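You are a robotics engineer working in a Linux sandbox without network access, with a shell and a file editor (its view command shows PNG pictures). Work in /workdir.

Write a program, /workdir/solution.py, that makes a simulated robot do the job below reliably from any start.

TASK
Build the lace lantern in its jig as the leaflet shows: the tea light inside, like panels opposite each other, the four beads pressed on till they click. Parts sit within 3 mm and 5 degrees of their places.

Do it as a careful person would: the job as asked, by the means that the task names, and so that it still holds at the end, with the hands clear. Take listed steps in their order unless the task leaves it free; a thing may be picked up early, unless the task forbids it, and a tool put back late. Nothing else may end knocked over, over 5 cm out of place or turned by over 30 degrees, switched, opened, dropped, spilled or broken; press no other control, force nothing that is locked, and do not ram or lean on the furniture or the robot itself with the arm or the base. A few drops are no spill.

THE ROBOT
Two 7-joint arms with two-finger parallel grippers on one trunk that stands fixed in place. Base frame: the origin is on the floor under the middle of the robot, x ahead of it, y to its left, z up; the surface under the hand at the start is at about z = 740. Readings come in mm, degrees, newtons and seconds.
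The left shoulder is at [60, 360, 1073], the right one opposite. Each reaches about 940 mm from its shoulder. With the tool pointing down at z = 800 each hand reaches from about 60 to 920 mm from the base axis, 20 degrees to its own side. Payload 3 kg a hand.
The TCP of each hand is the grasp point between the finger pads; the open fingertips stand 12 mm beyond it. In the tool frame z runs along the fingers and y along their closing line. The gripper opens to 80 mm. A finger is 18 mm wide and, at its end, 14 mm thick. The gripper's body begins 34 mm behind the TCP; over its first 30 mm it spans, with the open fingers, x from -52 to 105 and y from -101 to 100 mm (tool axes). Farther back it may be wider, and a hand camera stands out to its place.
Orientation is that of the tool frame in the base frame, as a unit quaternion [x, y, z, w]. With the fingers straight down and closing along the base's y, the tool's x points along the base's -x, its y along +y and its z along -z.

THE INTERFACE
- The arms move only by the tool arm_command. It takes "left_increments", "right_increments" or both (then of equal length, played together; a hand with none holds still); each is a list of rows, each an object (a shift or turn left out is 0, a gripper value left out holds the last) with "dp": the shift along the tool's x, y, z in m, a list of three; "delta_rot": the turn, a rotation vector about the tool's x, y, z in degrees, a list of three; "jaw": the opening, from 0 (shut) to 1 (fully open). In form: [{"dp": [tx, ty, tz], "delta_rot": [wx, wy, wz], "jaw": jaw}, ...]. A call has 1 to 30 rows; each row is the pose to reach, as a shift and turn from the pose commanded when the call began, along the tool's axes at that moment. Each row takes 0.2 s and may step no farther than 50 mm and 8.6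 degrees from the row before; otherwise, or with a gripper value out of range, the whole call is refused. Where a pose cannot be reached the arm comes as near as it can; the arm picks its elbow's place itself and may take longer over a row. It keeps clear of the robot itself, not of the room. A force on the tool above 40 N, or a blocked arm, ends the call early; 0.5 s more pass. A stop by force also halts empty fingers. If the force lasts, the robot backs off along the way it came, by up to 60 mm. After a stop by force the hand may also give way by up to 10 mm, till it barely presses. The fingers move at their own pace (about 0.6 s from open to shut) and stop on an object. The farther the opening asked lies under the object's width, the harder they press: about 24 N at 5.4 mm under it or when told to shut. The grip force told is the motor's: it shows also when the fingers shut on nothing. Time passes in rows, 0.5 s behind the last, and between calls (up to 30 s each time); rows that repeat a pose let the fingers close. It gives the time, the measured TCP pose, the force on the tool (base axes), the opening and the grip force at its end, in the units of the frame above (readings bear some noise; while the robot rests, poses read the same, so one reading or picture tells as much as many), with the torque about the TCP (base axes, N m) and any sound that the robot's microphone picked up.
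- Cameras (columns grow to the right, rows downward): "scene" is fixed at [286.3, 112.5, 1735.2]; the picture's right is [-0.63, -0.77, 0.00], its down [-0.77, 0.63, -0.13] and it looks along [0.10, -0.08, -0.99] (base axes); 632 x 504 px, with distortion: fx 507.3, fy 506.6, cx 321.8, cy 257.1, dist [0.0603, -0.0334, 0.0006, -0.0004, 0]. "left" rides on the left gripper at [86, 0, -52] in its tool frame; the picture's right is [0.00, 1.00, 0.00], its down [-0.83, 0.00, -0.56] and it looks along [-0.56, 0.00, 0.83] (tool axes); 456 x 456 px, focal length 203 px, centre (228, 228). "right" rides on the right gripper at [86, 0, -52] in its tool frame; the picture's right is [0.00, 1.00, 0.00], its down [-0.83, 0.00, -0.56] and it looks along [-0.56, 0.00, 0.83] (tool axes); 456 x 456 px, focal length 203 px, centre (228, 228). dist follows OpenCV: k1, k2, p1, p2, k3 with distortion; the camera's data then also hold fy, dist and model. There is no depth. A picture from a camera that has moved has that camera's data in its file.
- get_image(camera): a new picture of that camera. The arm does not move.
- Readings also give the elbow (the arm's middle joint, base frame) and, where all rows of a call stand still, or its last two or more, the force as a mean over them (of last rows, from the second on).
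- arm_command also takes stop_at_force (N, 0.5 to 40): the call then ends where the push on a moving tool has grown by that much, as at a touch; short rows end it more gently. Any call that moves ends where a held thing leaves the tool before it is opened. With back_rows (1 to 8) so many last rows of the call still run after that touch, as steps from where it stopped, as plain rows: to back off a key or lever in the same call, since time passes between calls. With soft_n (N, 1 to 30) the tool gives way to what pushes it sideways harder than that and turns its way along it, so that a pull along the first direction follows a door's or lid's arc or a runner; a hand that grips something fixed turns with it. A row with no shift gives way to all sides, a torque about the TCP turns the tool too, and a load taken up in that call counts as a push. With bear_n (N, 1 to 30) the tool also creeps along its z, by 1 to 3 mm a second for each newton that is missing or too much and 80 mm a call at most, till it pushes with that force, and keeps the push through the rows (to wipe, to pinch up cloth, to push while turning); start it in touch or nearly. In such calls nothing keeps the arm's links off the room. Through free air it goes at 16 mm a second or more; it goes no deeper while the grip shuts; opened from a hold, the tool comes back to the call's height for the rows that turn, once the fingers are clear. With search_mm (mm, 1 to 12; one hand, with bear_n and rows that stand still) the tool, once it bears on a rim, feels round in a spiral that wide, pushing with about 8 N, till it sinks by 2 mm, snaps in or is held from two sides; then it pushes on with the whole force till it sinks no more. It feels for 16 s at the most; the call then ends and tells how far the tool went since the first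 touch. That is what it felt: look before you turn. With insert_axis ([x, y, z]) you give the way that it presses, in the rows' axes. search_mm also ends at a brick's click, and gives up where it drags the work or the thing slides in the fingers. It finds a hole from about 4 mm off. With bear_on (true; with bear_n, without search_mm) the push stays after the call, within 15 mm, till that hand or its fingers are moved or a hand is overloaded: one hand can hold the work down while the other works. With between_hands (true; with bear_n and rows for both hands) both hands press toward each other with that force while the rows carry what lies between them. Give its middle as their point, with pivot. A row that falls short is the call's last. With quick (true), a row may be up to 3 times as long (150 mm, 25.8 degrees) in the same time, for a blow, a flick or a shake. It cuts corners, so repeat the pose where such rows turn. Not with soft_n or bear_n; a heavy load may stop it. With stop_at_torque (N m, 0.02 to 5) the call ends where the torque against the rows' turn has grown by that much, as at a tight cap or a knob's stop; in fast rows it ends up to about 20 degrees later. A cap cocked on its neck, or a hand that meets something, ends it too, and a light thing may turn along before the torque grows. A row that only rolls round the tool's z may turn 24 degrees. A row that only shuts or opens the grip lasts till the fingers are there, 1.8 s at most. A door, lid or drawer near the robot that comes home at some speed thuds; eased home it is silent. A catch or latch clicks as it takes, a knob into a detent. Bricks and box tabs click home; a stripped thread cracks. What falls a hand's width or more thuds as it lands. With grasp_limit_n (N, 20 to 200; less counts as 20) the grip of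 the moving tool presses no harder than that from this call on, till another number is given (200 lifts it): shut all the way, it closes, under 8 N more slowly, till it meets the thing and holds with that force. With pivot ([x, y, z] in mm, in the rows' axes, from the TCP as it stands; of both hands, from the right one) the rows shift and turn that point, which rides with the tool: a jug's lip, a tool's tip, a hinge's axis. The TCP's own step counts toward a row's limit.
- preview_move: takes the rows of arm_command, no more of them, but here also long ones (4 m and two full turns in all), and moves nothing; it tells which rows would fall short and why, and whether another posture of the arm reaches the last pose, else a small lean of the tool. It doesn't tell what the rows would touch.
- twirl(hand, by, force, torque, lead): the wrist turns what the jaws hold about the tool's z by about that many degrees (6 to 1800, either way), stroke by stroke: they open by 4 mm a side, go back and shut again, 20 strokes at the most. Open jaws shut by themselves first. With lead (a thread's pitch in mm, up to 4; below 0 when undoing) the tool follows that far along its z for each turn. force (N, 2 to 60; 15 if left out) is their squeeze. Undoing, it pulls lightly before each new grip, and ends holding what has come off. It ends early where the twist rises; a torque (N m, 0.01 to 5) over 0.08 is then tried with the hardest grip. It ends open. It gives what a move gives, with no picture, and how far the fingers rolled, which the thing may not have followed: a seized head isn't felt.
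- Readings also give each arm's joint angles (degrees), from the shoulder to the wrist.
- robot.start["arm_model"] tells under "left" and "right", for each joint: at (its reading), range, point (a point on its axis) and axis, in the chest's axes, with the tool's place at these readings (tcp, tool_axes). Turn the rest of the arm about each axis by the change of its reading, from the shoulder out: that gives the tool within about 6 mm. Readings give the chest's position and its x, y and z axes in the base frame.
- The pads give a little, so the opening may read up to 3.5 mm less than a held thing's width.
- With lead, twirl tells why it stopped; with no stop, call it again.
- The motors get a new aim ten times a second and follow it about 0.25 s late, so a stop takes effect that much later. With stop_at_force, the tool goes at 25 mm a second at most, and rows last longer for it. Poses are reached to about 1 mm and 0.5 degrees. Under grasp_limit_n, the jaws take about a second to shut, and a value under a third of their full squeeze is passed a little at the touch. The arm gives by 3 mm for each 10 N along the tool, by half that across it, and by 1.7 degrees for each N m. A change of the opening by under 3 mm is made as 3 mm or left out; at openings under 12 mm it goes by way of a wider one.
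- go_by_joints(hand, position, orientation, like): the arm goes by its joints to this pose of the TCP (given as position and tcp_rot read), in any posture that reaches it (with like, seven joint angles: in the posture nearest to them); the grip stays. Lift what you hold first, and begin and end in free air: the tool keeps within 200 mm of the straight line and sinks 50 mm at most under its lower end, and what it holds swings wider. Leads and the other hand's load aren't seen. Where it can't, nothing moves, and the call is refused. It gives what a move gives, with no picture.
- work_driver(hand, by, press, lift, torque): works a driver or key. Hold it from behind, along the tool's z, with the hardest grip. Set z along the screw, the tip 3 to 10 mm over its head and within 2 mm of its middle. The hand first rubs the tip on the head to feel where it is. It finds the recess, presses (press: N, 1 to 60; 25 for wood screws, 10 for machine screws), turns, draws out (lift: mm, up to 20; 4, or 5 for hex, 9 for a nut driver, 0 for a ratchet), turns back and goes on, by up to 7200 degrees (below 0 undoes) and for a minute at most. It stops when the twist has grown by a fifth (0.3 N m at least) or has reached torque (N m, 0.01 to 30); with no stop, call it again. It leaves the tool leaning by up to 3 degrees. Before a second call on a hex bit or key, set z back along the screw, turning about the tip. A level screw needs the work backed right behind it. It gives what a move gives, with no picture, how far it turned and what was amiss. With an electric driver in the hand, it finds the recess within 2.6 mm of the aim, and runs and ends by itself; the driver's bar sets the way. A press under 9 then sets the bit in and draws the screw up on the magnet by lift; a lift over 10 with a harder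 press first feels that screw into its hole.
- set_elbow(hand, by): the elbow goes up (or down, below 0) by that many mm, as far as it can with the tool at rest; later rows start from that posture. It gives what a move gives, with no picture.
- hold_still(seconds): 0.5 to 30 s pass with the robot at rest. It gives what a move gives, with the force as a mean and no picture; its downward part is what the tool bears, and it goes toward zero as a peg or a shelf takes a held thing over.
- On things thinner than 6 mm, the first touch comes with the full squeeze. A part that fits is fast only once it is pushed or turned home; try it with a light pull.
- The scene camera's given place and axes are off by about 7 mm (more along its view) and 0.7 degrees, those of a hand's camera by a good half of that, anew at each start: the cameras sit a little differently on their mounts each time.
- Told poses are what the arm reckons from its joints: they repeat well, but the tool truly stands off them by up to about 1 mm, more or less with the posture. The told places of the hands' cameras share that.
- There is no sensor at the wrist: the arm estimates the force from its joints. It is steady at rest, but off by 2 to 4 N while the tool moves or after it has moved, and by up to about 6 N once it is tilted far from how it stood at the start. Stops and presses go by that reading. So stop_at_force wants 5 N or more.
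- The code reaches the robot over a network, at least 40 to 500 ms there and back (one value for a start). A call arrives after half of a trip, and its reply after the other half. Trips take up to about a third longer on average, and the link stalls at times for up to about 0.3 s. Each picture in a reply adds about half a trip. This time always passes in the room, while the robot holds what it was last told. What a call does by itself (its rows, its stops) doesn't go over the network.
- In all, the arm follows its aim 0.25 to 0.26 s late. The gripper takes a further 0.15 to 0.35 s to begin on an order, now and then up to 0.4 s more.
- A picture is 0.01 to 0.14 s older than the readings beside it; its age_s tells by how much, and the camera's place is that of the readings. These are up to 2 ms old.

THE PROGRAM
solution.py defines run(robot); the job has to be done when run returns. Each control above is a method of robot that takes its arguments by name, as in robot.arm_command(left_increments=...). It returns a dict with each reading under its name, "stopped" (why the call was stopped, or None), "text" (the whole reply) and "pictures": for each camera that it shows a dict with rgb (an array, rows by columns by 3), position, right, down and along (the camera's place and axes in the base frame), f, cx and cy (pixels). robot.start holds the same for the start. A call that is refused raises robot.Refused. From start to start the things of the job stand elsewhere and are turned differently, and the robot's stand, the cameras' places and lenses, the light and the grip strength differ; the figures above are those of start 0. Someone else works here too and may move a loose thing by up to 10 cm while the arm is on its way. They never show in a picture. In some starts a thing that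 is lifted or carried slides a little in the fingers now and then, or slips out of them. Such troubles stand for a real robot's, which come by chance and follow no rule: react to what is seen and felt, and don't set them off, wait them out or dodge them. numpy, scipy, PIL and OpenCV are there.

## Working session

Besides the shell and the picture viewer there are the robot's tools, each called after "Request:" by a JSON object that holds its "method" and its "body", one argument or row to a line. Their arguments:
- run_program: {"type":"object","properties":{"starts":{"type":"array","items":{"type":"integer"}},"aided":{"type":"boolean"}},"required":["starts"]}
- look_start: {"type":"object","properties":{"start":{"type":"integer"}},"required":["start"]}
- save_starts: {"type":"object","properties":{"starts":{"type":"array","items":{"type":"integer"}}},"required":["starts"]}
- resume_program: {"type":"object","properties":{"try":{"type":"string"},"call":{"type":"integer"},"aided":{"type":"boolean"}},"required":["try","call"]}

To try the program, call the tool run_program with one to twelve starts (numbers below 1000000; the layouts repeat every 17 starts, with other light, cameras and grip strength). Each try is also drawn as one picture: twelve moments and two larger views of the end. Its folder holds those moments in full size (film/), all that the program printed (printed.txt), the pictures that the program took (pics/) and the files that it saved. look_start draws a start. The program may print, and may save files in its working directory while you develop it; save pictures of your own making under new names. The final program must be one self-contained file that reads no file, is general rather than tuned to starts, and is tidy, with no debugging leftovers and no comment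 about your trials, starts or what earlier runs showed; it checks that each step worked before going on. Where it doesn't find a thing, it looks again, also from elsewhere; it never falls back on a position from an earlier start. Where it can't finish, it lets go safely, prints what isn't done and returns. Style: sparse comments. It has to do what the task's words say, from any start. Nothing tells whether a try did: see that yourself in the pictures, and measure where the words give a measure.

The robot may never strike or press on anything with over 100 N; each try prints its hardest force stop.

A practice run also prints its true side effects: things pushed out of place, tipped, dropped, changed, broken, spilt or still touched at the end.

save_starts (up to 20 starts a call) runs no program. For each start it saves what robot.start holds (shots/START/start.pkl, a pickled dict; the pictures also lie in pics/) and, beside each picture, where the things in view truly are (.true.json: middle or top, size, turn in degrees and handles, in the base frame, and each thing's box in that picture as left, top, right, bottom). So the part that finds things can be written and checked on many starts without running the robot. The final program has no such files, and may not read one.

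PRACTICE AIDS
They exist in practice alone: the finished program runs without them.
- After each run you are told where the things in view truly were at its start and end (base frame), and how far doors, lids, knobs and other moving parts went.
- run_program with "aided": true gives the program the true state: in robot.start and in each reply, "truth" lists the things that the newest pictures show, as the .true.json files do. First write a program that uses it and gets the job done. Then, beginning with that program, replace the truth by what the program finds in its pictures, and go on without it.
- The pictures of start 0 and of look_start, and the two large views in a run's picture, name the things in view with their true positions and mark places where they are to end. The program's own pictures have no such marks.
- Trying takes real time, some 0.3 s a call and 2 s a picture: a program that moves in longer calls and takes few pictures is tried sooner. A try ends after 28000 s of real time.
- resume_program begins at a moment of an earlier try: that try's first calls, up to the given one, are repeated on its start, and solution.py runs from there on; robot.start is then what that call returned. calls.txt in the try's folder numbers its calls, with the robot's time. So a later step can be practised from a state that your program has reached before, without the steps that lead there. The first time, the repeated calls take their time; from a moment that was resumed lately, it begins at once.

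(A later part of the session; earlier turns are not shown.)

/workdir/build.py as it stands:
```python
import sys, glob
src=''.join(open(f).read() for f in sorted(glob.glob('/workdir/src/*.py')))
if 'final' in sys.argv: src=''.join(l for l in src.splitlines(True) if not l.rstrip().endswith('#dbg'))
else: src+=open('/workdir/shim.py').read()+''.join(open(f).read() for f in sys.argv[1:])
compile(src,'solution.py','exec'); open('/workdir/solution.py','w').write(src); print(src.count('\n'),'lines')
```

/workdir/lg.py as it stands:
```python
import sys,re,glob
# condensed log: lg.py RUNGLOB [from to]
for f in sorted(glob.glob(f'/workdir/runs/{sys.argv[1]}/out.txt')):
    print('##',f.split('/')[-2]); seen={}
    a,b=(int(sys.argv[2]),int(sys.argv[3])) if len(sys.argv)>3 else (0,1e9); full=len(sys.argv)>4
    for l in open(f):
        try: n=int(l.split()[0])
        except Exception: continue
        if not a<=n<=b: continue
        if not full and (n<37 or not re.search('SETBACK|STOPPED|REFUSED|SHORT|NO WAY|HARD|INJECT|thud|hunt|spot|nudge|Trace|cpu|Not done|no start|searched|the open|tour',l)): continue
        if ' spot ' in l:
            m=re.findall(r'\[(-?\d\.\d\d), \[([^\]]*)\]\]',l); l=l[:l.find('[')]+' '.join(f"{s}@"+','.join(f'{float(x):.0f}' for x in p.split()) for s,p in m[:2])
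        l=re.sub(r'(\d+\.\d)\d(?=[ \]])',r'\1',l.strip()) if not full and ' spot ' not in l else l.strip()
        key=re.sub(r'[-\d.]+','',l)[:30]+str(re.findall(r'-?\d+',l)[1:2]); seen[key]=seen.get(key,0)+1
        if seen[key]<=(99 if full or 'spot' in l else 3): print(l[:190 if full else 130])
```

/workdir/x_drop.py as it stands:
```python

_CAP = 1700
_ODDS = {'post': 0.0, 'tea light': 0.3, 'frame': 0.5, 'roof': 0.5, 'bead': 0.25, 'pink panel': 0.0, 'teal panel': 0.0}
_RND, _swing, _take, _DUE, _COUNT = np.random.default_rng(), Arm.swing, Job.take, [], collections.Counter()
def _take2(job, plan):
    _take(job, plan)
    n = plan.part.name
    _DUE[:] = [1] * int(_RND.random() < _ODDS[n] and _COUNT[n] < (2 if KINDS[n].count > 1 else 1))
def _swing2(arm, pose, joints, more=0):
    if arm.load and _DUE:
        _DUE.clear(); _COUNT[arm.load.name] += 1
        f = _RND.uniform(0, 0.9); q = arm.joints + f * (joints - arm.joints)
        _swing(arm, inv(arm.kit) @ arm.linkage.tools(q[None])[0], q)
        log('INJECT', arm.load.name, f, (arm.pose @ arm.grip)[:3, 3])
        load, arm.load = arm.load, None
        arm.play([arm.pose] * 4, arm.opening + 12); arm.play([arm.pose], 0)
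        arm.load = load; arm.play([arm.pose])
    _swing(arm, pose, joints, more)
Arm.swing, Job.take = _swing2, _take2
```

Request:
{"method": "run_program", "body": {
  "starts": [34,38,40,44,49,46]
}}

```text
start 34: the program ran to its end; ended at 856 s after 543 calls; force stops 0; side effects: none; picture: runs/028_start34/film.png
truly, at the start (base frame, mm): lantern post middle [564.0, 115.0, 813.0], turned -90.0 degrees; lantern post middle [564.0, 175.0, 813.0], turned -90.0 degrees; lantern post middle [504.0, 115.0, 813.0], turned -90.0 degrees; lantern post middle [504.0, 175.0, 813.0], turned -90.0 degrees; pink lace panel middle [579.0, -175.0, 796.0], turned -90.0 degrees; pink lace panel middle [475.0, -175.0, 796.0], turned -90.0 degrees; teal lace panel middle [527.0, -175.0, 796.0], turned -90.0 degrees; teal lace panel middle [423.0, -175.0, 796.0], turned -90.0 degrees; battery tea light middle [388.0, -24.0, 767.0], turned 102.0 degrees; lantern top frame middle [394.0, 215.0, 760.0], turned -90.0 degrees; lantern roof middle [548.0, -306.0, 771.0], turned 118.0 degrees; pearl end bead middle [623.0, 61.0, 749.0], turned 47.0 degrees; pearl end bead middle [455.0, 134.0, 757.0], turned -22.0 degrees; pearl end bead middle [342.0, 110.0, 757.0], turned -60.0 degrees; pearl end bead middle [337.0, -244.0, 757.0], turned 175.0 degrees; lantern leaflet middle [781.0, -99.0, 873.0], turned -93.0 degrees
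truly, at the end (base frame, mm): lantern post middle [463.0, 28.0, 817.0], turned -90.0 degrees; lantern post middle [546.0, -56.0, 817.0], turned -90.0 degrees; lantern post middle [547.0, 27.0, 817.0], turned -90.0 degrees; lantern post middle [462.0, -56.0, 817.0], turned -90.0 degrees; pink lace panel middle [546.0, -15.0, 814.0], turned -91.0 degrees; pink lace panel middle [463.0, -14.0, 814.0], turned -90.0 degrees; teal lace panel middle [505.0, 28.0, 814.0], turned 179.0 degrees; teal lace panel middle [505.0, -57.0, 814.0], turned 180.0 degrees; lantern top frame middle [504.0, -14.0, 868.0], turned -91.0 degrees; lantern roof middle [504.0, -14.0, 888.0], turned 180.0 degrees; pearl end bead middle [547.0, 27.0, 881.0], turned 17.0 degrees; pearl end bead middle [546.0, -56.0, 882.0], turned -53.0 degrees; pearl end bead middle [462.0, -56.0, 881.0], turned -105.0 degrees; pearl end bead middle [463.0, 28.0, 882.0], turned -140.0 degrees
The lantern is built.

start 38: the program ran to its end; ended at 909 s after 626 calls; force stops 0; side effects: none; picture: runs/028_start38/film.png
truly, at the start (base frame, mm): lantern post middle [564.0, 165.0, 813.0], turned -90.0 degrees; lantern post middle [564.0, 225.0, 813.0], turned -90.0 degrees; lantern post middle [504.0, 165.0, 813.0], turned -90.0 degrees; lantern post middle [504.0, 225.0, 813.0], turned -90.0 degrees; pink lace panel middle [579.0, -125.0, 796.0], turned -90.0 degrees; pink lace panel middle [475.0, -125.0, 796.0], turned -90.0 degrees; teal lace panel middle [527.0, -125.0, 796.0], turned -90.0 degrees; teal lace panel middle [423.0, -125.0, 796.0], turned -90.0 degrees; battery tea light middle [409.0, 159.0, 767.0], turned 53.0 degrees; lantern top frame middle [394.0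, 265.0, 760.0], turned -90.0 degrees; lantern roof middle [548.0, -258.0, 771.0], turned 179.0 degrees; pearl end bead middle [595.0, -31.0, 757.0], turned 68.0 degrees; pearl end bead middle [339.0, -138.0, 757.0], turned 75.0 degrees; pearl end bead middle [430.0, -60.0, 757.0], turned -12.0 degrees; pearl end bead middle [500.0, -93.0, 757.0], turned -66.0 degrees; lantern base middle [504.0, 35.0, 757.0], turned -90.0 degrees
truly, at the end (base frame, mm): lantern post middle [463.0, 77.0, 817.0], turned -91.0 degrees; lantern post middle [547.0, -7.0, 817.0], turned -92.0 degrees; lantern post middle [547.0, 77.0, 817.0], turned -91.0 degrees; lantern post middle [463.0, -7.0, 817.0], turned -90.0 degrees; pink lace panel middle [547.0, 35.0, 814.0], turned -90.0 degrees; pink lace panel middle [462.0, 35.0, 814.0], turned -90.0 degrees; teal lace panel middle [505.0, 77.0, 814.0], turned -180.0 degrees; teal lace panel middle [505.0, -7.0, 814.0], turned -180.0 degrees; lantern top frame middle [504.0, 34.0, 868.0], turned -90.0 degrees; lantern roof middle [504.0, 35.0, 888.0], turned 180.0 degrees; pearl end bead middle [547.0, -7.0, 881.0], turned 122.0 degrees; pearl end bead middle [547.0, 77.0, 881.0], turned 137.0 degrees; pearl end bead middle [463.0, -7.0, 881.0], turned 33.0 degrees; pearl end bead middle [463.0, 77.0, 881.0], turned -67.0 degrees
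The lantern is built.

start 40: the program ran to its end; ended at 963 s after 627 calls; force stops 0; side effects: none; picture: runs/028_start40/film.png
truly, at the start (base frame, mm): lantern post middle [614.0, 165.0, 813.0], turned -90.0 degrees; lantern post middle [614.0, 225.0, 813.0], turned -90.0 degrees; lantern post middle [554.0, 165.0, 813.0], turned -90.0 degrees; lantern post middle [554.0, 225.0, 813.0], turned -90.0 degrees; pink lace panel middle [629.0, -125.0, 796.0], turned -90.0 degrees; pink lace panel middle [525.0, -125.0, 796.0], turned -90.0 degrees; teal lace panel middle [577.0, -125.0, 796.0], turned -90.0 degrees; teal lace panel middle [473.0, -125.0, 796.0], turned -90.0 degrees; battery tea light middle [437.0, 146.0, 767.0], turned 132.0 degrees; lantern top frame middle [444.0, 265.0, 760.0], turned -90.0 degrees; lantern roof middle [480.0, -261.0, 771.0], turned 14.0 degrees; pearl end bead middle [635.0, -225.0, 757.0], turned 4.0 degrees; pearl end bead middle [719.0, 92.0, 748.0], turned 59.0 degrees; pearl end bead middle [355.0, 2.0, 749.0], turned -99.0 degrees; pearl end bead middle [542.0, -54.0, 757.0], turned 178.0 degrees; lantern base middle [554.0, 35.0, 757.0], turned -90.0 degrees
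truly, at the end (base frame, mm): lantern post middle [512.0, 77.0, 817.0], turned -90.0 degrees; lantern post middle [513.0, -7.0, 817.0], turned -90.0 degrees; lantern post middle [596.0, 77.0, 817.0], turned -91.0 degrees; lantern post middle [596.0, -6.0, 817.0], turned -89.0 degrees; pink lace panel middle [596.0, 35.0, 814.0], turned -90.0 degrees; pink lace panel middle [513.0, 35.0, 814.0], turned -90.0 degrees; teal lace panel middle [555.0, 77.0, 814.0], turned -180.0 degrees; teal lace panel middle [555.0, -7.0, 814.0], turned -180.0 degrees; lantern top frame middle [554.0, 36.0, 868.0], turned -90.0 degrees; lantern roof middle [554.0, 36.0, 888.0], turned 0.0 degrees; pearl end bead middle [596.0, -6.0, 882.0], turned 30.0 degrees; pearl end bead middle [596.0, 77.0, 881.0], turned 26.0 degrees; pearl end bead middle [512.0, 77.0, 882.0], turned 165.0 degrees; pearl end bead middle [513.0, -7.0, 881.0], turned 105.0 degrees
The lantern is built.

start 44: the program ran to its end; ended at 1085 s after 649 calls; force stops 0; side effects: none; picture: runs/028_start44/film.png
truly, at the start (base frame, mm): lantern post middle [514.0, 115.0, 813.0], turned -90.0 degrees; lantern post middle [514.0, 175.0, 813.0], turned -90.0 degrees; lantern post middle [454.0, 115.0, 813.0], turned -90.0 degrees; lantern post middle [454.0, 175.0, 813.0], turned -90.0 degrees; pink lace panel middle [529.0, -175.0, 796.0], turned -90.0 degrees; pink lace panel middle [425.0, -175.0, 796.0], turned -90.0 degrees; teal lace panel middle [477.0, -175.0, 796.0], turned -90.0 degrees; teal lace panel middle [373.0, -175.0, 796.0], turned -90.0 degrees; battery tea light middle [346.0, 48.0, 767.0], turned 132.0 degrees; lantern top frame middle [344.0, 215.0,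 760.0], turned -90.0 degrees; lantern roof middle [372.0, -345.0, 771.0], turned 55.0 degrees; pearl end bead middle [562.0, 156.0, 757.0], turned -93.0 degrees; pearl end bead middle [580.0, -190.0, 748.0], turned 99.0 degrees; pearl end bead middle [523.0, -288.0, 757.0], turned 70.0 degrees; pearl end bead middle [366.0, -236.0, 757.0], turned 6.0 degrees; lantern leaflet middle [730.0, -108.0, 873.0], turned -99.0 degrees
truly, at the end (base frame, mm): lantern post middle [412.0, -57.0, 817.0], turned -90.0 degrees; lantern post middle [496.0, 27.0, 817.0], turned -180.0 degrees; lantern post middle [496.0, -57.0, 817.0], turned 0.0 degrees; lantern post middle [412.0, 27.0, 817.0], turned -90.0 degrees; pink lace panel middle [412.0, -15.0, 814.0], turned -90.0 degrees; teal lace panel middle [454.0, 27.0, 814.0], turned 179.0 degrees; teal lace panel middle [454.0, -57.0, 814.0], turned -180.0 degrees; lantern top frame middle [454.0, -15.0, 868.0], turned -90.0 degrees; lantern roof middle [454.0, -14.0, 888.0], turned 180.0 degrees; pearl end bead middle [412.0, -57.0, 882.0], turned -154.0 degrees; pearl end bead middle [496.0, 27.0, 881.0], turned 155.0 degrees; pearl end bead middle [496.0, -57.0, 881.0], turned 115.0 degrees; pearl end bead middle [412.0, 27.0, 881.0], turned 35.0 degrees
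The lantern is built.

start 49: the program ran to its end; ended at 1433 s after 837 calls; force stops 0; side effects: none; picture: runs/028_start49/film.png
truly, at the start (base frame, mm): lantern post middle [564.0, 215.0, 813.0], turned -90.0 degrees; lantern post middle [564.0, 275.0, 813.0], turned -90.0 degrees; lantern post middle [504.0, 215.0, 813.0], turned -90.0 degrees; lantern post middle [504.0, 275.0, 813.0], turned -90.0 degrees; pink lace panel middle [579.0, -75.0, 796.0], turned -90.0 degrees; pink lace panel middle [475.0, -75.0, 796.0], turned -90.0 degrees; teal lace panel middle [527.0, -75.0, 796.0], turned -90.0 degrees; teal lace panel middle [423.0, -75.0, 796.0], turned -90.0 degrees; battery tea light middle [372.0, 97.0, 767.0], turned 110.0 degrees; lantern top frame middle [394.0, 315.0, 760.0], turned -90.0 degrees; lantern roof middle [405.0, -233.0, 771.0], turned -159.0 degrees; pearl end bead middle [498.0, -37.0, 757.0], turned 87.0 degrees; pearl end bead middle [666.0, -40.0, 748.0], turned 88.0 degrees; pearl end bead middle [587.0, 84.0, 757.0], turned -30.0 degrees; pearl end bead middle [668.0, 41.0, 748.0], turned -92.0 degrees; lantern leaflet middle [797.0, 48.0, 873.0], turned -92.0 degrees
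truly, at the end (base frame, mm): lantern post middle [462.0, 128.0, 817.0], turned -90.0 degrees; lantern post middle [462.0, 44.0, 817.0], turned 0.0 degrees; lantern post middle [546.0, 128.0, 817.0], turned -90.0 degrees; lantern post middle [546.0, 44.0, 817.0], turned -91.0 degrees; pink lace panel middle [462.0, 86.0, 814.0], turned -90.0 degrees; teal lace panel middle [504.0, 127.0, 814.0], turned 0.0 degrees; teal lace panel middle [504.0, 44.0, 814.0], turned -180.0 degrees; lantern top frame middle [503.0, 85.0, 868.0], turned -90.0 degrees; lantern roof middle [504.0, 85.0, 888.0], turned -90.0 degrees; pearl end bead middle [462.0, 128.0, 881.0], turned 80.0 degrees; pearl end bead middle [546.0, 128.0, 881.0], turned -177.0 degrees; pearl end bead middle [462.0, 44.0, 881.0], turned -54.0 degrees; pearl end bead middle [546.0, 44.0, 881.0], turned 43.0 degrees
The lantern is built.

start 46: the program ran to its end; ended at 897 s after 513 calls; force stops 0; side effects: none; picture: runs/028_start46/film.png
truly, at the start (base frame, mm): lantern post middle [564.0, 215.0, 813.0], turned -90.0 degrees; lantern post middle [564.0, 275.0, 813.0], turned -90.0 degrees; lantern post middle [504.0, 215.0, 813.0], turned -90.0 degrees; lantern post middle [504.0, 275.0, 813.0], turned -90.0 degrees; pink lace panel middle [579.0, -75.0, 796.0], turned -90.0 degrees; pink lace panel middle [475.0, -75.0, 796.0], turned -90.0 degrees; teal lace panel middle [527.0, -75.0, 796.0], turned -90.0 degrees; teal lace panel middle [423.0, -75.0, 796.0], turned -90.0 degrees; battery tea light middle [399.0, 151.0, 767.0], turned 136.0 degrees; lantern top frame middle [394.0, 315.0, 760.0], turned -90.0 degrees; lantern roof middle [454.0, -188.0, 771.0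], turned -105.0 degrees; pearl end bead middle [586.0, -167.0, 757.0], turned -93.0 degrees; pearl end bead middle [418.0, -7.0, 757.0], turned 17.0 degrees; pearl end bead middle [305.0, 195.0, 749.0], turned 154.0 degrees; pearl end bead middle [331.0, 109.0, 757.0], turned -40.0 degrees; lantern base middle [504.0, 85.0, 757.0], turned -90.0 degrees
truly, at the end (base frame, mm): lantern post middle [462.0, 44.0, 817.0], turned -90.0 degrees; lantern post middle [546.0, 128.0, 817.0], turned -180.0 degrees; lantern post middle [546.0, 44.0, 817.0], turned -90.0 degrees; lantern post middle [462.0, 127.0, 817.0], turned -90.0 degrees; pink lace panel middle [546.0, 86.0, 814.0], turned -90.0 degrees; pink lace panel middle [462.0, 85.0, 814.0], turned -91.0 degrees; teal lace panel middle [505.0, 128.0, 814.0], turned 0.0 degrees; teal lace panel middle [504.0, 44.0, 814.0], turned -180.0 degrees; lantern top frame middle [503.0, 86.0, 868.0], turned -90.0 degrees; lantern roof middle [503.0, 87.0, 888.0], turned -90.0 degrees; pearl end bead middle [546.0, 44.0, 882.0], turned -63.0 degrees; pearl end bead middle [546.0, 128.0, 881.0], turned 33.0 degrees; pearl end bead middle [462.0, 127.0, 881.0], turned 109.0 degrees; pearl end bead middle [462.0, 44.0, 881.0], turned -56.0 degrees
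The lantern is built.
```

```bash
cd /workdir && cp -r src src_v6 && python3 lg.py '028_start*'
```

```text
## 028_start34
48 spot bead 0.36@119,75,-26,0,-0,-0 0.34@118,78,-9,58,114,-31
377 SETBACK bead it is no longer where it was
381 hunt bead [-10.7 224.7 -18. ] [ 33.8 13.6 105.6] [-48.9 148.7 -8.2 ]
389 spot bead 0.74@-30,228,-18,-0,-0,0 0.71@-30,228,-18,0,0,0
543 cpu 81.0 279.95
## 028_start38
70 into the open bead [ -3.8 -127.8 -8.1] None
70 into the open bead [-73.8 -94.8 -8.1] None
70 into the open bead [ 90.9 -65.8 -8.2] 4.38
101 spot bead 0.82@-150,1,-18,-0,0,0 0.81@-150,1,-18,-0,0,-0
101 into the open bead [ -3.8 -127.8 -8.1] None
101 into the open bead [-73.8 -94.8 -8.1] None
127 searched -1.4 [ 1.7 -2.1 -1.4 0.2 -0.7 -0.7]
137 into the open bead [ -3.8 -127.8 -8.1] None
137 into the open bead [-73.8 -94.8 -8.1] None
355 into the open bead [-73.8 -94.8 -8.1] 5.94
387 spot bead 0.81@-150,79,-18,-0,-0,0 0.80@-150,79,-18,0,-0,60
500 SETBACK bead it is no longer where it was
504 hunt bead [-118.4 -161.7 -18. ] [-164.6 -172.4 -8.1]
514 spot bead 0.64@-132,-121,-18,-0,0,-0 0.61@-133,-122,-18,-2,1,0
546 nudge bead [ -3.8 -127.8 -8.1] right 40.0 [ 23.1 -151.8 -2.9 -127.2 127.2 0. ] [ 23.1 -124.8 -2.9] [ -3.8 -107.8 -8.1]
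564 spot bead 0.66@-4,-108,-18,0,0,0 0.66@-4,-108,-18,0,0,-0
626 cpu 84.6 278.59
## 028_start40
49 spot bead 0.50@173,53,-18,-111,29,111 0.50@173,53,-18,-111,29,111
60 spot bead 0.36@-199,-33,-26,0,0,0 0.36@-199,-33,-26,0,0,0
92 into the open bead [-11.8 -88.9 -8.2] None
92 into the open bead [164.9 57.5 -18.0] 4.61
121 spot bead 0.82@-159,67,-10,37,84,-37 0.82@-159,67,-10,37,84,-37
121 into the open bead [-11.8 -88.9 -8.2] None
121 into the open bead [-152.2 60.0 -9.9] 7.42
146 spot bead 0.80@54,305,-18,0,0,-0 0.77@54,305,-18,-1,0,-0
146 into the open bead [-11.8 -88.9 -8.2] None
403 into the open bead [-11.8 -88.9 -8.2] 7.63
433 spot bead 0.77@-149,60,-18,-0,-0,0 0.76@-149,60,-18,-0,0,-45
627 cpu 88.2 275.79
## 028_start44
46 spot bead 0.31@117,-175,-20,-4,80,-4 0.25@133,-175,-18,-127,2,127
57 spot bead 0.54@108,171,-18,0,-0,0 0.54@108,171,-18,-0,-0,0
68 HEARD [heard: thud]
68 STOPPED right stopped in row 5 (right hand): the held thing left the tool; the commanded pose is now the measured one [-108.2 6
68 SETBACK tea light it slipped out of the fingers
72 hunt tea light [-108.2 62.8 0. ] [-107.3 63.0 1.2]
81 spot tea light 0.77@-109,64,-18,-0,0,13 0.77@-109,64,-18,-0,-0,13
114 into the open bead [ 126.2 -175.2 -17.8] None
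123 STOPPED left stopped in row 4 (left hand): the held thing left the tool; the commanded pose is now the measured one [ -0.5 191
123 SETBACK post it slipped out of the fingers
126 hunt post [ -0.5 191.1 0. ] [ 0.0 189.9 47.3]
134 spot post 0.53@0,190,-4,-0,0,-2 0.47@0,190,94,180,-3,-0
134 into the open bead [ 126.2 -175.2 -17.8] None
169 into the open bead [ 126.2 -175.2 -17.8] None
190 searched 0.0 [ 0.1 -2.6 0.0 0.3 -0.4 -0.6]
361 into the open bead [ 126.2 -175.2 -17.8] 4.04
390 spot bead 0.77@-143,-9,-10,-101,41,101 0.77@-143,-9,-10,-101,42,101
390 into the open bead [-150.2 -2.3 -10.1] 12.52
424 spot bead 0.81@-154,37,-18,0,0,-0 0.79@-154,37,-17,2,1,-0
649 cpu 94.4 275.29
## 028_start46
47 spot bead 0.45@-199,110,-26,0,0,-0 0.45@-199,110,-26,-0,0,-0
513 cpu 73.6 278.42
## 028_start49
48 spot bead 0.34@165,-125,-26,0,0,-0 0.30@157,-125,-18,1,90,-1
56 spot bead 0.45@174,-44,-18,127,1,-127 0.42@174,-44,-19,119,-8,-126
91 into the open bead [ -5.8 -121.7 -8.2] None
91 into the open bead [82.9 -0.9 -8.3] 4.20
122 spot bead 0.65@-150,0,-18,0,0,0 0.64@-150,0,-18,-0,0,-75
122 into the open bead [ -5.8 -121.7 -8.2] None
122 into the open bead [163.9 -43.7 -18. ] 4.27
150 spot bead 0.81@-160,90,-10,35,85,-36 0.81@-159,90,-10,35,84,-35
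150 into the open bead [ -5.8 -121.7 -8.2] None
150 into the open bead [-152.6 83.3 -9.8] 12.26
180 spot bead 0.70@-156,-80,-18,-0,0,0 0.67@-156,-80,-17,-1,3,-1
222 HEARD [heard: thud]
222 STOPPED left stopped in row 10 (left hand): the held thing left the tool; the commanded pose is now the measured one [ 59.2 19
222 SETBACK post it slipped out of the fingers
225 hunt post [ 59.2 190.8 0. ] [ 59.9 189.8 47.3]
233 spot post 0.51@60,190,-4,-0,-0,-2 0.43@60,190,95,-124,130,-0
515 searched 9.0 [ 1.3 -2.8 9.0 0.1 -0.3 -0.9]
525 searched 8.5 [-2.6 -2.1 8.5 -0.1 -0.6 0.4]
537 searched 7.4 [-1.9 -1.1 7.4 -0.2 0.1 -1.0]
550 searched 7.6 [ 1.2 -2.4 7.6 0.1 -0.2 -0.8]
563 searched 7.7 [ 1.0 -3.5 7.7 -0.1 0.0 -1.5 ]
573 searched 7.9 [ 2.3 -2.8 7.9 -0.1 -0.0 -1.1]
575 SETBACK bead it would not go in
598 spot bead 0.42@170,-127,-18,126,1,-127 0.39@170,-127,-19,118,-7,-127
637 SETBACK bead it is no longer where it was
642 hunt bead [ 9.8 -41.0 71.7] [-155.9 -75.1 -18. ] [-149.7 0.4 -8.1]
646 spot bead 0.25@-9,-39,110,52,68,-57 0.12@-34,-80,-10,-3,90,3
656 spot bead 0.68@-149,-69,-18,-0,-0,-0 0.66@-150,-69,-18,-0,1,-0
689 into the open bead [ 160.4 -127.4 -17.9] 11.16
720 spot bead 0.82@-154,1,-18,-0,0,-0 0.79@-155,1,-17,2,2,-0
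753 nudge bead [ -5.8 -121.7 -8.2] right 40.0 [ 21.1 -145.7 -2.9 -127.2 127.2 0. ] [ 21.1 -118.7 -2.9] [ -5.8 -101.7 -8.2]
772 spot bead 0.67@-5,-103,-18,0,0,-0 0.67@-5,-103,-18,-0,0,0
837 cpu 108.2 276.96
```

View /workdir/runs/028_start49/film.png

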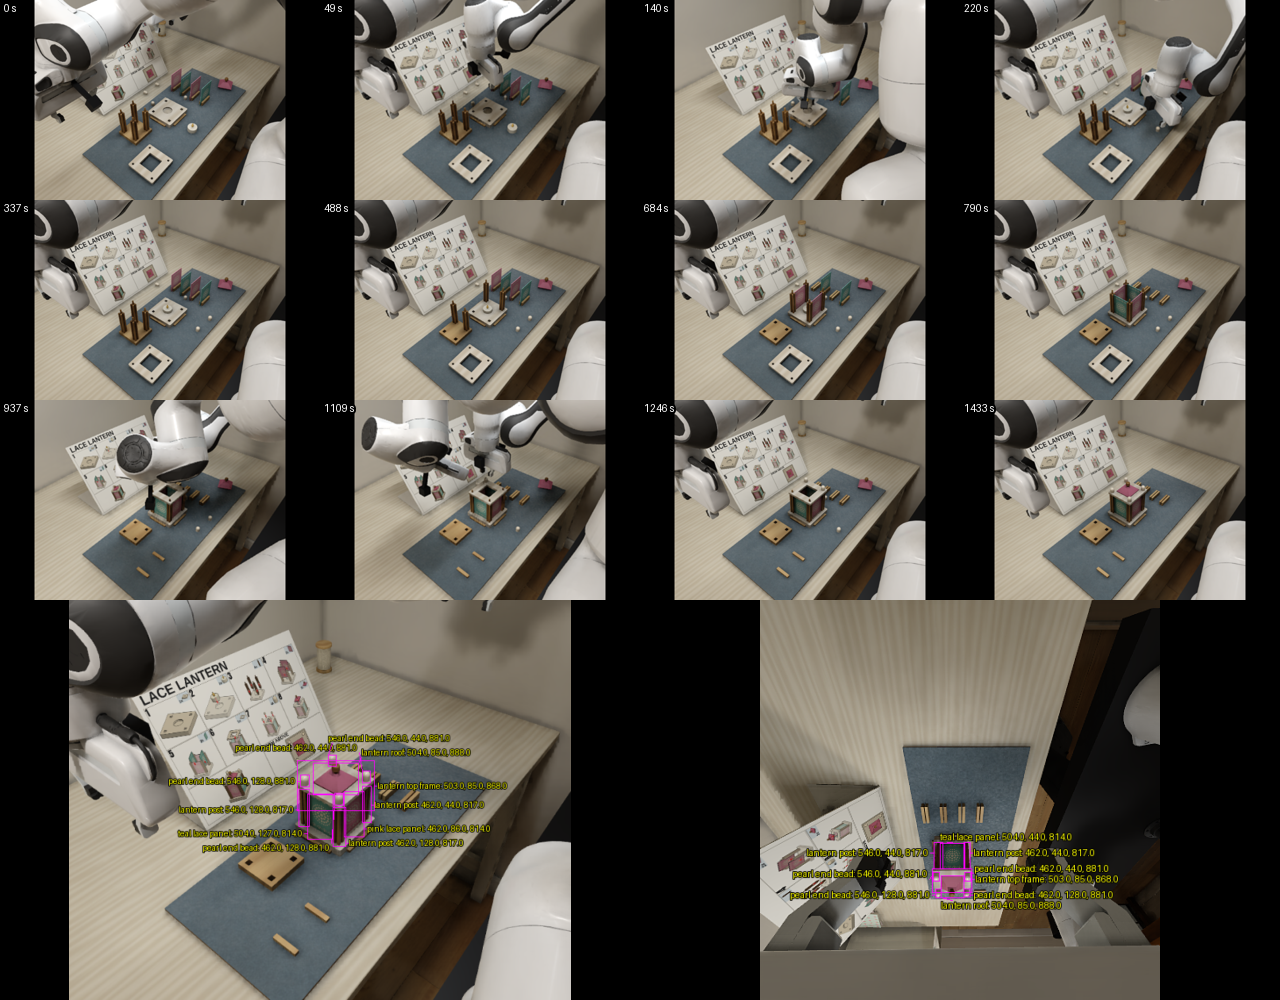

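```bash
cd /workdir && sed -i "s/^_ODDS = .*/_ODDS = {'post': 0.22, 'tea light': 0.15, 'frame': 0.3, 'roof': 0.3, 'bead': 0.2, 'pink panel': 0.2, 'teal panel': 0.2}/" x_drop.py && python3 build.py x_drop.py
```

```text
1906 lines
```

Request:
{"method": "run_program", "body": {
  "starts": [1,2,3,5,7,8,9,11]
}}

```text
start 1: the program ran to its end; ended at 1416 s after 905 calls; force stops 0; side effects: none; picture: runs/029_start1/film.png
truly, at the start (base frame, mm): lantern post middle [564.0, 115.0, 813.0], turned -90.0 degrees; lantern post middle [564.0, 175.0, 813.0], turned -90.0 degrees; lantern post middle [504.0, 115.0, 813.0], turned -90.0 degrees; lantern post middle [504.0, 175.0, 813.0], turned -90.0 degrees; pink lace panel middle [579.0, -175.0, 796.0], turned -90.0 degrees; pink lace panel middle [475.0, -175.0, 796.0], turned -90.0 degrees; teal lace panel middle [527.0, -175.0, 796.0], turned -90.0 degrees; teal lace panel middle [423.0, -175.0, 796.0], turned -90.0 degrees; battery tea light middle [373.0, 25.0, 767.0], turned 12.0 degrees; lantern top frame middle [394.0, 215.0, 760.0], turned -90.0 degrees; lantern roof middle [463.0, -325.0, 771.0], turned -158.0 degrees; pearl end bead middle [607.0, 37.0, 757.0], turned 30.0 degrees; pearl end bead middle [534.0, -239.0, 757.0], turned 50.0 degrees; pearl end bead middle [305.0, -259.0, 749.0], turned -133.0 degrees; pearl end bead middle [367.0, -78.0, 757.0], turned 111.0 degrees; lantern base middle [504.0, -15.0, 757.0], turned -90.0 degrees
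truly, at the end (base frame, mm): lantern post middle [462.0, -57.0, 818.0], turned -90.0 degrees; lantern post middle [547.0, -57.0, 817.0], turned 0.0 degrees; lantern post middle [547.0, 28.0, 818.0], turned 0.0 degrees; lantern post middle [462.0, 27.0, 817.0], turned -1.0 degrees; pink lace panel middle [547.0, -15.0, 814.0], turned -90.0 degrees; pink lace panel middle [463.0, -15.0, 814.0], turned -90.0 degrees; teal lace panel middle [505.0, 27.0, 814.0], turned -180.0 degrees; teal lace panel middle [505.0, -58.0, 814.0], turned 180.0 degrees; lantern top frame middle [505.0, -15.0, 868.0], turned -180.0 degrees; lantern roof middle [463.0, -325.0, 771.0], turned -158.0 degrees; pearl end bead middle [462.0, -57.0, 882.0], turned 16.0 degrees; pearl end bead middle [554.0, -96.0, 757.0], turned 61.0 degrees; pearl end bead middle [547.0, 28.0, 882.0], turned -88.0 degrees; pearl end bead middle [547.0, -57.0, 882.0], turned 112.0 degrees
Not done: bead, roof

start 2: the program ran to its end; ended at 1812 s after 858 calls; force stops 0; side effects: none; picture: runs/029_start2/film.png
truly, at the start (base frame, mm): lantern post middle [664.0, 165.0, 813.0], turned -90.0 degrees; lantern post middle [664.0, 225.0, 813.0], turned -90.0 degrees; lantern post middle [604.0, 165.0, 813.0], turned -90.0 degrees; lantern post middle [604.0, 225.0, 813.0], turned -90.0 degrees; pink lace panel middle [679.0, -125.0, 796.0], turned -90.0 degrees; pink lace panel middle [575.0, -125.0, 796.0], turned -90.0 degrees; teal lace panel middle [627.0, -125.0, 796.0], turned -90.0 degrees; teal lace panel middle [523.0, -125.0, 796.0], turned -90.0 degrees; battery tea light middle [475.0, 132.0, 767.0], turned 69.0 degrees; lantern top frame middle [494.0, 265.0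, 760.0], turned -90.0 degrees; lantern roof middle [475.0, -251.0, 771.0], turned -33.0 degrees; pearl end bead middle [689.0, 11.0, 757.0], turned 169.0 degrees; pearl end bead middle [439.0, -179.0, 757.0], turned 117.0 degrees; pearl end bead middle [520.0, -44.0, 757.0], turned 76.0 degrees; pearl end bead middle [422.0, -70.0, 757.0], turned -9.0 degrees; lantern base middle [604.0, 35.0, 757.0], turned -90.0 degrees
truly, at the end (base frame, mm): lantern post middle [562.0, 78.0, 817.0], turned -90.0 degrees; lantern post middle [561.0, -8.0, 818.0], turned -1.0 degrees; lantern post middle [646.0, 78.0, 817.0], turned -90.0 degrees; lantern post middle [645.0, -7.0, 817.0], turned -90.0 degrees; pink lace panel middle [646.0, 36.0, 814.0], turned -90.0 degrees; pink lace panel middle [561.0, 35.0, 814.0], turned -91.0 degrees; teal lace panel middle [604.0, 33.0, 798.0], turned -98.0 degrees; teal lace panel middle [603.0, 77.0, 814.0], turned 0.0 degrees; battery tea light middle [602.0, 36.0, 779.0], turned 86.0 degrees; lantern top frame middle [494.0, 265.0, 760.0], turned -90.0 degrees; lantern roof middle [475.0, -251.0, 771.0], turned -33.0 degrees; pearl end bead middle [453.0, 56.0, 757.0], turned -116.0 degrees; pearl end bead middle [439.0, -179.0, 757.0], turned 117.0 degrees; pearl end bead middle [454.0, 134.0, 757.0], turned 23.0 degrees; pearl end bead middle [422.0, -70.0, 757.0], turned -10.0 degrees
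Not done: teal panel, frame, bead, bead, bead, bead, roof

start 3: the program ran to its end; ended at 1014 s after 527 calls; force stops 0; side effects: none; picture: runs/029_start3/film.png
truly, at the start (base frame, mm): lantern post middle [614.0, 165.0, 813.0], turned -90.0 degrees; lantern post middle [614.0, 225.0, 813.0], turned -90.0 degrees; lantern post middle [554.0, 165.0, 813.0], turned -90.0 degrees; lantern post middle [554.0, 225.0, 813.0], turned -90.0 degrees; pink lace panel middle [629.0, -125.0, 796.0], turned -90.0 degrees; pink lace panel middle [525.0, -125.0, 796.0], turned -90.0 degrees; teal lace panel middle [577.0, -125.0, 796.0], turned -90.0 degrees; teal lace panel middle [473.0, -125.0, 796.0], turned -90.0 degrees; battery tea light middle [504.0, 133.0, 767.0], turned -172.0 degrees; lantern top frame middle [444.0, 265.0, 760.0], turned -90.0 degrees; lantern roof middle [547.0, -261.0, 771.0], turned -19.0 degrees; pearl end bead middle [368.0, -171.0, 757.0], turned 5.0 degrees; pearl end bead middle [444.0, -37.0, 757.0], turned 99.0 degrees; pearl end bead middle [355.0, -28.0, 749.0], turned 117.0 degrees; pearl end bead middle [397.0, -288.0, 757.0], turned 147.0 degrees; lantern base middle [554.0, 35.0, 757.0], turned -90.0 degrees
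truly, at the end (base frame, mm): lantern post middle [512.0, -7.0, 817.0], turned 180.0 degrees; lantern post middle [596.0, 78.0, 817.0], turned -89.0 degrees; lantern post middle [511.0, 78.0, 817.0], turned 0.0 degrees; lantern post middle [596.0, -6.0, 817.0], turned -90.0 degrees; pink lace panel middle [598.0, -109.0, 779.0], turned 0.0 degrees; pink lace panel middle [596.0, 36.0, 814.0], turned -90.0 degrees; teal lace panel middle [575.0, -125.0, 796.0], turned -90.0 degrees; teal lace panel middle [473.0, -125.0, 796.0], turned -90.0 degrees; battery tea light middle [552.0, 35.0, 779.0], turned -112.0 degrees; lantern top frame middle [444.0, 265.0, 760.0], turned -90.0 degrees; lantern roof middle [547.0, -261.0, 771.0], turned -19.0 degrees; pearl end bead middle [368.0, -171.0, 757.0], turned 5.0 degrees; pearl end bead middle [444.0, -37.0, 757.0], turned 99.0 degrees; pearl end bead middle [355.0, -28.0, 749.0], turned 117.0 degrees; pearl end bead middle [397.0, -288.0, 757.0], turned 147.0 degrees
Not done: pink panel, teal panel, teal panel, frame, bead, bead, bead, bead, roof

start 5: the program ran to its end; ended at 709 s after 411 calls; force stops 0; side effects: none; picture: runs/029_start5/film.png
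truly, at the start (base frame, mm): lantern post middle [514.0, 65.0, 813.0], turned -90.0 degrees; lantern post middle [514.0, 125.0, 813.0], turned -90.0 degrees; lantern post middle [454.0, 65.0, 813.0], turned -90.0 degrees; lantern post middle [454.0, 125.0, 813.0], turned -90.0 degrees; pink lace panel middle [529.0, -225.0, 796.0], turned -90.0 degrees; pink lace panel middle [425.0, -225.0, 796.0], turned -90.0 degrees; teal lace panel middle [477.0, -225.0, 796.0], turned -90.0 degrees; teal lace panel middle [373.0, -225.0, 796.0], turned -90.0 degrees; battery tea light middle [357.0, -45.0, 767.0], turned 95.0 degrees; lantern top frame middle [344.0, 165.0, 760.0], turned -90.0 degrees; lantern roof middle [415.0, -379.0, 771.0], turned 125.0 degrees; pearl end bead middle [519.0, -302.0, 757.0], turned -176.0 degrees; pearl end bead middle [553.0, 81.0, 757.0], turned 87.0 degrees; pearl end bead middle [443.0, -150.0, 757.0], turned 104.0 degrees; pearl end bead middle [328.0, -273.0, 757.0], turned -130.0 degrees; lantern leaflet middle [727.0, -47.0, 873.0], turned -84.0 degrees
truly, at the end (base frame, mm): lantern post middle [412.0, -23.0, 817.0], turned -91.0 degrees; lantern post middle [412.0, -107.0, 817.0], turned -90.0 degrees; lantern post middle [496.0, -23.0, 817.0], turned -89.0 degrees; lantern post middle [495.0, -107.0, 818.0], turned -90.0 degrees; pink lace panel middle [516.0, -87.0, 783.0], turned -179.0 degrees; pink lace panel middle [496.0, -65.0, 814.0], turned -91.0 degrees; teal lace panel middle [477.0, -225.0, 796.0], turned -90.0 degrees; teal lace panel middle [373.0, -225.0, 796.0], turned -90.0 degrees; battery tea light middle [454.0, -65.0, 779.0], turned 5.0 degrees; lantern top frame middle [344.0, 165.0, 760.0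], turned -90.0 degrees; lantern roof middle [415.0, -379.0, 771.0], turned 125.0 degrees; pearl end bead middle [519.0, -302.0, 757.0], turned -176.0 degrees; pearl end bead middle [553.0, 81.0, 757.0], turned 87.0 degrees; pearl end bead middle [443.0, -150.0, 757.0], turned 104.0 degrees; pearl end bead middle [328.0, -273.0, 757.0], turned -130.0 degrees
Not done: pink panel, teal panel, teal panel, frame, bead, bead, bead, bead, roof

start 7: the program ran to its end; ended at 1196 s after 776 calls; force stops 0; side effects: none; picture: runs/029_start7/film.png
truly, at the start (base frame, mm): lantern post middle [514.0, 115.0, 813.0], turned -90.0 degrees; lantern post middle [514.0, 175.0, 813.0], turned -90.0 degrees; lantern post middle [454.0, 115.0, 813.0], turned -90.0 degrees; lantern post middle [454.0, 175.0, 813.0], turned -90.0 degrees; pink lace panel middle [529.0, -175.0, 796.0], turned -90.0 degrees; pink lace panel middle [425.0, -175.0, 796.0], turned -90.0 degrees; teal lace panel middle [477.0, -175.0, 796.0], turned -90.0 degrees; teal lace panel middle [373.0, -175.0, 796.0], turned -90.0 degrees; battery tea light middle [358.0, 91.0, 767.0], turned -41.0 degrees; lantern top frame middle [344.0, 215.0, 760.0], turned -90.0 degrees; lantern roof middle [482.0, -297.0, 771.0], turned -85.0 degrees; pearl end bead middle [265.0, -71.0, 757.0], turned -86.0 degrees; pearl end bead middle [279.0, 10.0, 757.0], turned -95.0 degrees; pearl end bead middle [290.0, 67.0, 757.0], turned -32.0 degrees; pearl end bead middle [552.0, -257.0, 757.0], turned 21.0 degrees; lantern leaflet middle [721.0, -20.0, 873.0], turned -81.0 degrees
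truly, at the end (base frame, mm): lantern post middle [497.0, 27.0, 817.0], turned 0.0 degrees; lantern post middle [413.0, -57.0, 817.0], turned -90.0 degrees; lantern post middle [413.0, 27.0, 817.0], turned 90.0 degrees; lantern post middle [497.0, -57.0, 817.0], turned -90.0 degrees; pink lace panel middle [413.0, -15.0, 814.0], turned -90.0 degrees; teal lace panel middle [455.0, 27.0, 814.0], turned 180.0 degrees; teal lace panel middle [456.0, -57.0, 814.0], turned -180.0 degrees; lantern top frame middle [454.0, -14.0, 868.0], turned -90.0 degrees; lantern roof middle [455.0, -13.0, 888.0], turned 0.0 degrees; pearl end bead middle [413.0, -57.0, 881.0], turned 101.0 degrees; pearl end bead middle [413.0, 27.0, 881.0], turned 31.0 degrees; pearl end bead middle [497.0, 27.0, 881.0], turned -48.0 degrees; pearl end bead middle [497.0, -57.0, 881.0], turned 51.0 degrees
The lantern is built.

start 8: the program ran to its end; ended at 2107 s after 1106 calls; force stops 0; side effects: none; picture: runs/029_start8/film.png
truly, at the start (base frame, mm): lantern post middle [514.0, 165.0, 813.0], turned -90.0 degrees; lantern post middle [514.0, 225.0, 813.0], turned -90.0 degrees; lantern post middle [454.0, 165.0, 813.0], turned -90.0 degrees; lantern post middle [454.0, 225.0, 813.0], turned -90.0 degrees; pink lace panel middle [529.0, -125.0, 796.0], turned -90.0 degrees; pink lace panel middle [425.0, -125.0, 796.0], turned -90.0 degrees; teal lace panel middle [477.0, -125.0, 796.0], turned -90.0 degrees; teal lace panel middle [373.0, -125.0, 796.0], turned -90.0 degrees; battery tea light middle [373.0, 143.0, 767.0], turned 22.0 degrees; lantern top frame middle [344.0, 265.0, 760.0], turned -90.0 degrees; lantern roof middle [467.0, -266.0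, 771.0], turned -103.0 degrees; pearl end bead middle [303.0, -260.0, 757.0], turned -154.0 degrees; pearl end bead middle [309.0, 91.0, 757.0], turned -148.0 degrees; pearl end bead middle [448.0, -125.0, 757.0], turned -164.0 degrees; pearl end bead middle [379.0, -59.0, 757.0], turned 133.0 degrees; lantern leaflet middle [740.0, 20.0, 873.0], turned -81.0 degrees
truly, at the end (base frame, mm): lantern post middle [496.0, -6.0, 817.0], turned 0.0 degrees; lantern post middle [412.0, -7.0, 817.0], turned -180.0 degrees; lantern post middle [412.0, 77.0, 817.0], turned 91.0 degrees; lantern post middle [496.0, 78.0, 817.0], turned -90.0 degrees; pink lace panel middle [496.0, 36.0, 814.0], turned -90.0 degrees; pink lace panel middle [413.0, 35.0, 814.0], turned -89.0 degrees; teal lace panel middle [455.0, 78.0, 814.0], turned 1.0 degrees; teal lace panel middle [455.0, -7.0, 814.0], turned -179.0 degrees; lantern top frame middle [453.0, 35.0, 868.0], turned -89.0 degrees; lantern roof middle [453.0, 36.0, 888.0], turned -90.0 degrees; pearl end bead middle [496.0, 78.0, 882.0], turned -63.0 degrees; pearl end bead middle [496.0, -6.0, 882.0], turned -178.0 degrees; pearl end bead middle [412.0, -7.0, 881.0], turned -74.0 degrees; pearl end bead middle [412.0, 76.0, 882.0], turned -124.0 degrees
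The lantern is built.

start 9: the program ran to its end; ended at 817 s after 524 calls; force stops 0; side effects: none; picture: runs/029_start9/film.png
truly, at the start (base frame, mm): lantern post middle [514.0, 115.0, 813.0], turned -90.0 degrees; lantern post middle [514.0, 175.0, 813.0], turned -90.0 degrees; lantern post middle [454.0, 115.0, 813.0], turned -90.0 degrees; lantern post middle [454.0, 175.0, 813.0], turned -90.0 degrees; pink lace panel middle [529.0, -175.0, 796.0], turned -90.0 degrees; pink lace panel middle [425.0, -175.0, 796.0], turned -90.0 degrees; teal lace panel middle [477.0, -175.0, 796.0], turned -90.0 degrees; teal lace panel middle [373.0, -175.0, 796.0], turned -90.0 degrees; battery tea light middle [347.0, -21.0, 767.0], turned 158.0 degrees; lantern top frame middle [344.0, 215.0, 760.0], turned -90.0 degrees; lantern roof middle [356.0, -327.0, 771.0], turned -4.0 degrees; pearl end bead middle [275.0, -255.0, 757.0], turned 133.0 degrees; pearl end bead middle [336.0, -188.0, 757.0], turned 90.0 degrees; pearl end bead middle [282.0, 59.0, 757.0], turned 165.0 degrees; pearl end bead middle [557.0, -129.0, 757.0], turned -96.0 degrees; lantern base middle [454.0, -15.0, 757.0], turned -90.0 degrees
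truly, at the end (base frame, mm): lantern post middle [413.0, -56.0, 817.0], turned -90.0 degrees; lantern post middle [497.0, 28.0, 817.0], turned 180.0 degrees; lantern post middle [497.0, -56.0, 817.0], turned -90.0 degrees; lantern post middle [413.0, 28.0, 817.0], turned -90.0 degrees; pink lace panel middle [413.0, -15.0, 814.0], turned -90.0 degrees; teal lace panel middle [455.0, 28.0, 814.0], turned 180.0 degrees; teal lace panel middle [455.0, -57.0, 814.0], turned 180.0 degrees; lantern top frame middle [455.0, -15.0, 868.0], turned -90.0 degrees; lantern roof middle [456.0, -16.0, 888.0], turned 90.0 degrees; pearl end bead middle [413.0, 28.0, 881.0], turned 133.0 degrees; pearl end bead middle [497.0, 28.0, 881.0], turned 150.0 degrees; pearl end bead middle [412.0, -56.0, 882.0], turned 153.0 degrees; pearl end bead middle [497.0, -56.0, 881.0], turned -6.0 degrees
The lantern is built.

start 11: the program ran to its end; ended at 1174 s after 751 calls; force stops 0; side effects: none; picture: runs/029_start11/film.png
truly, at the start (base frame, mm): lantern post middle [614.0, 115.0, 813.0], turned -90.0 degrees; lantern post middle [614.0, 175.0, 813.0], turned -90.0 degrees; lantern post middle [554.0, 115.0, 813.0], turned -90.0 degrees; lantern post middle [554.0, 175.0, 813.0], turned -90.0 degrees; pink lace panel middle [629.0, -175.0, 796.0], turned -90.0 degrees; pink lace panel middle [525.0, -175.0, 796.0], turned -90.0 degrees; teal lace panel middle [577.0, -175.0, 796.0], turned -90.0 degrees; teal lace panel middle [473.0, -175.0, 796.0], turned -90.0 degrees; battery tea light middle [424.0, 21.0, 767.0], turned 54.0 degrees; lantern top frame middle [444.0, 215.0, 760.0], turned -90.0 degrees; lantern roof middle [530.0, -334.0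, 771.0], turned -71.0 degrees; pearl end bead middle [517.0, 136.0, 757.0], turned 162.0 degrees; pearl end bead middle [366.0, 84.0, 757.0], turned 169.0 degrees; pearl end bead middle [389.0, -179.0, 757.0], turned -153.0 degrees; pearl end bead middle [661.0, -233.0, 757.0], turned 122.0 degrees; lantern base middle [554.0, -15.0, 757.0], turned -90.0 degrees
truly, at the end (base frame, mm): lantern post middle [513.0, 27.0, 817.0], turned -90.0 degrees; lantern post middle [513.0, -57.0, 817.0], turned -88.0 degrees; lantern post middle [597.0, 27.0, 817.0], turned -90.0 degrees; lantern post middle [597.0, -56.0, 817.0], turned -87.0 degrees; pink lace panel middle [596.0, -15.0, 814.0], turned -90.0 degrees; pink lace panel middle [512.0, -15.0, 814.0], turned -90.0 degrees; teal lace panel middle [555.0, 27.0, 814.0], turned -179.0 degrees; teal lace panel middle [555.0, -56.0, 814.0], turned 179.0 degrees; lantern top frame middle [554.0, -14.0, 868.0], turned -90.0 degrees; lantern roof middle [553.0, -14.0, 888.0], turned 0.0 degrees; pearl end bead middle [597.0, 27.0, 881.0], turned 101.0 degrees; pearl end bead middle [513.0, -57.0, 881.0], turned 171.0 degrees; pearl end bead middle [513.0, 27.0, 882.0], turned 165.0 degrees; pearl end bead middle [597.0, -56.0, 881.0], turned -146.0 degrees
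The lantern is built.
```

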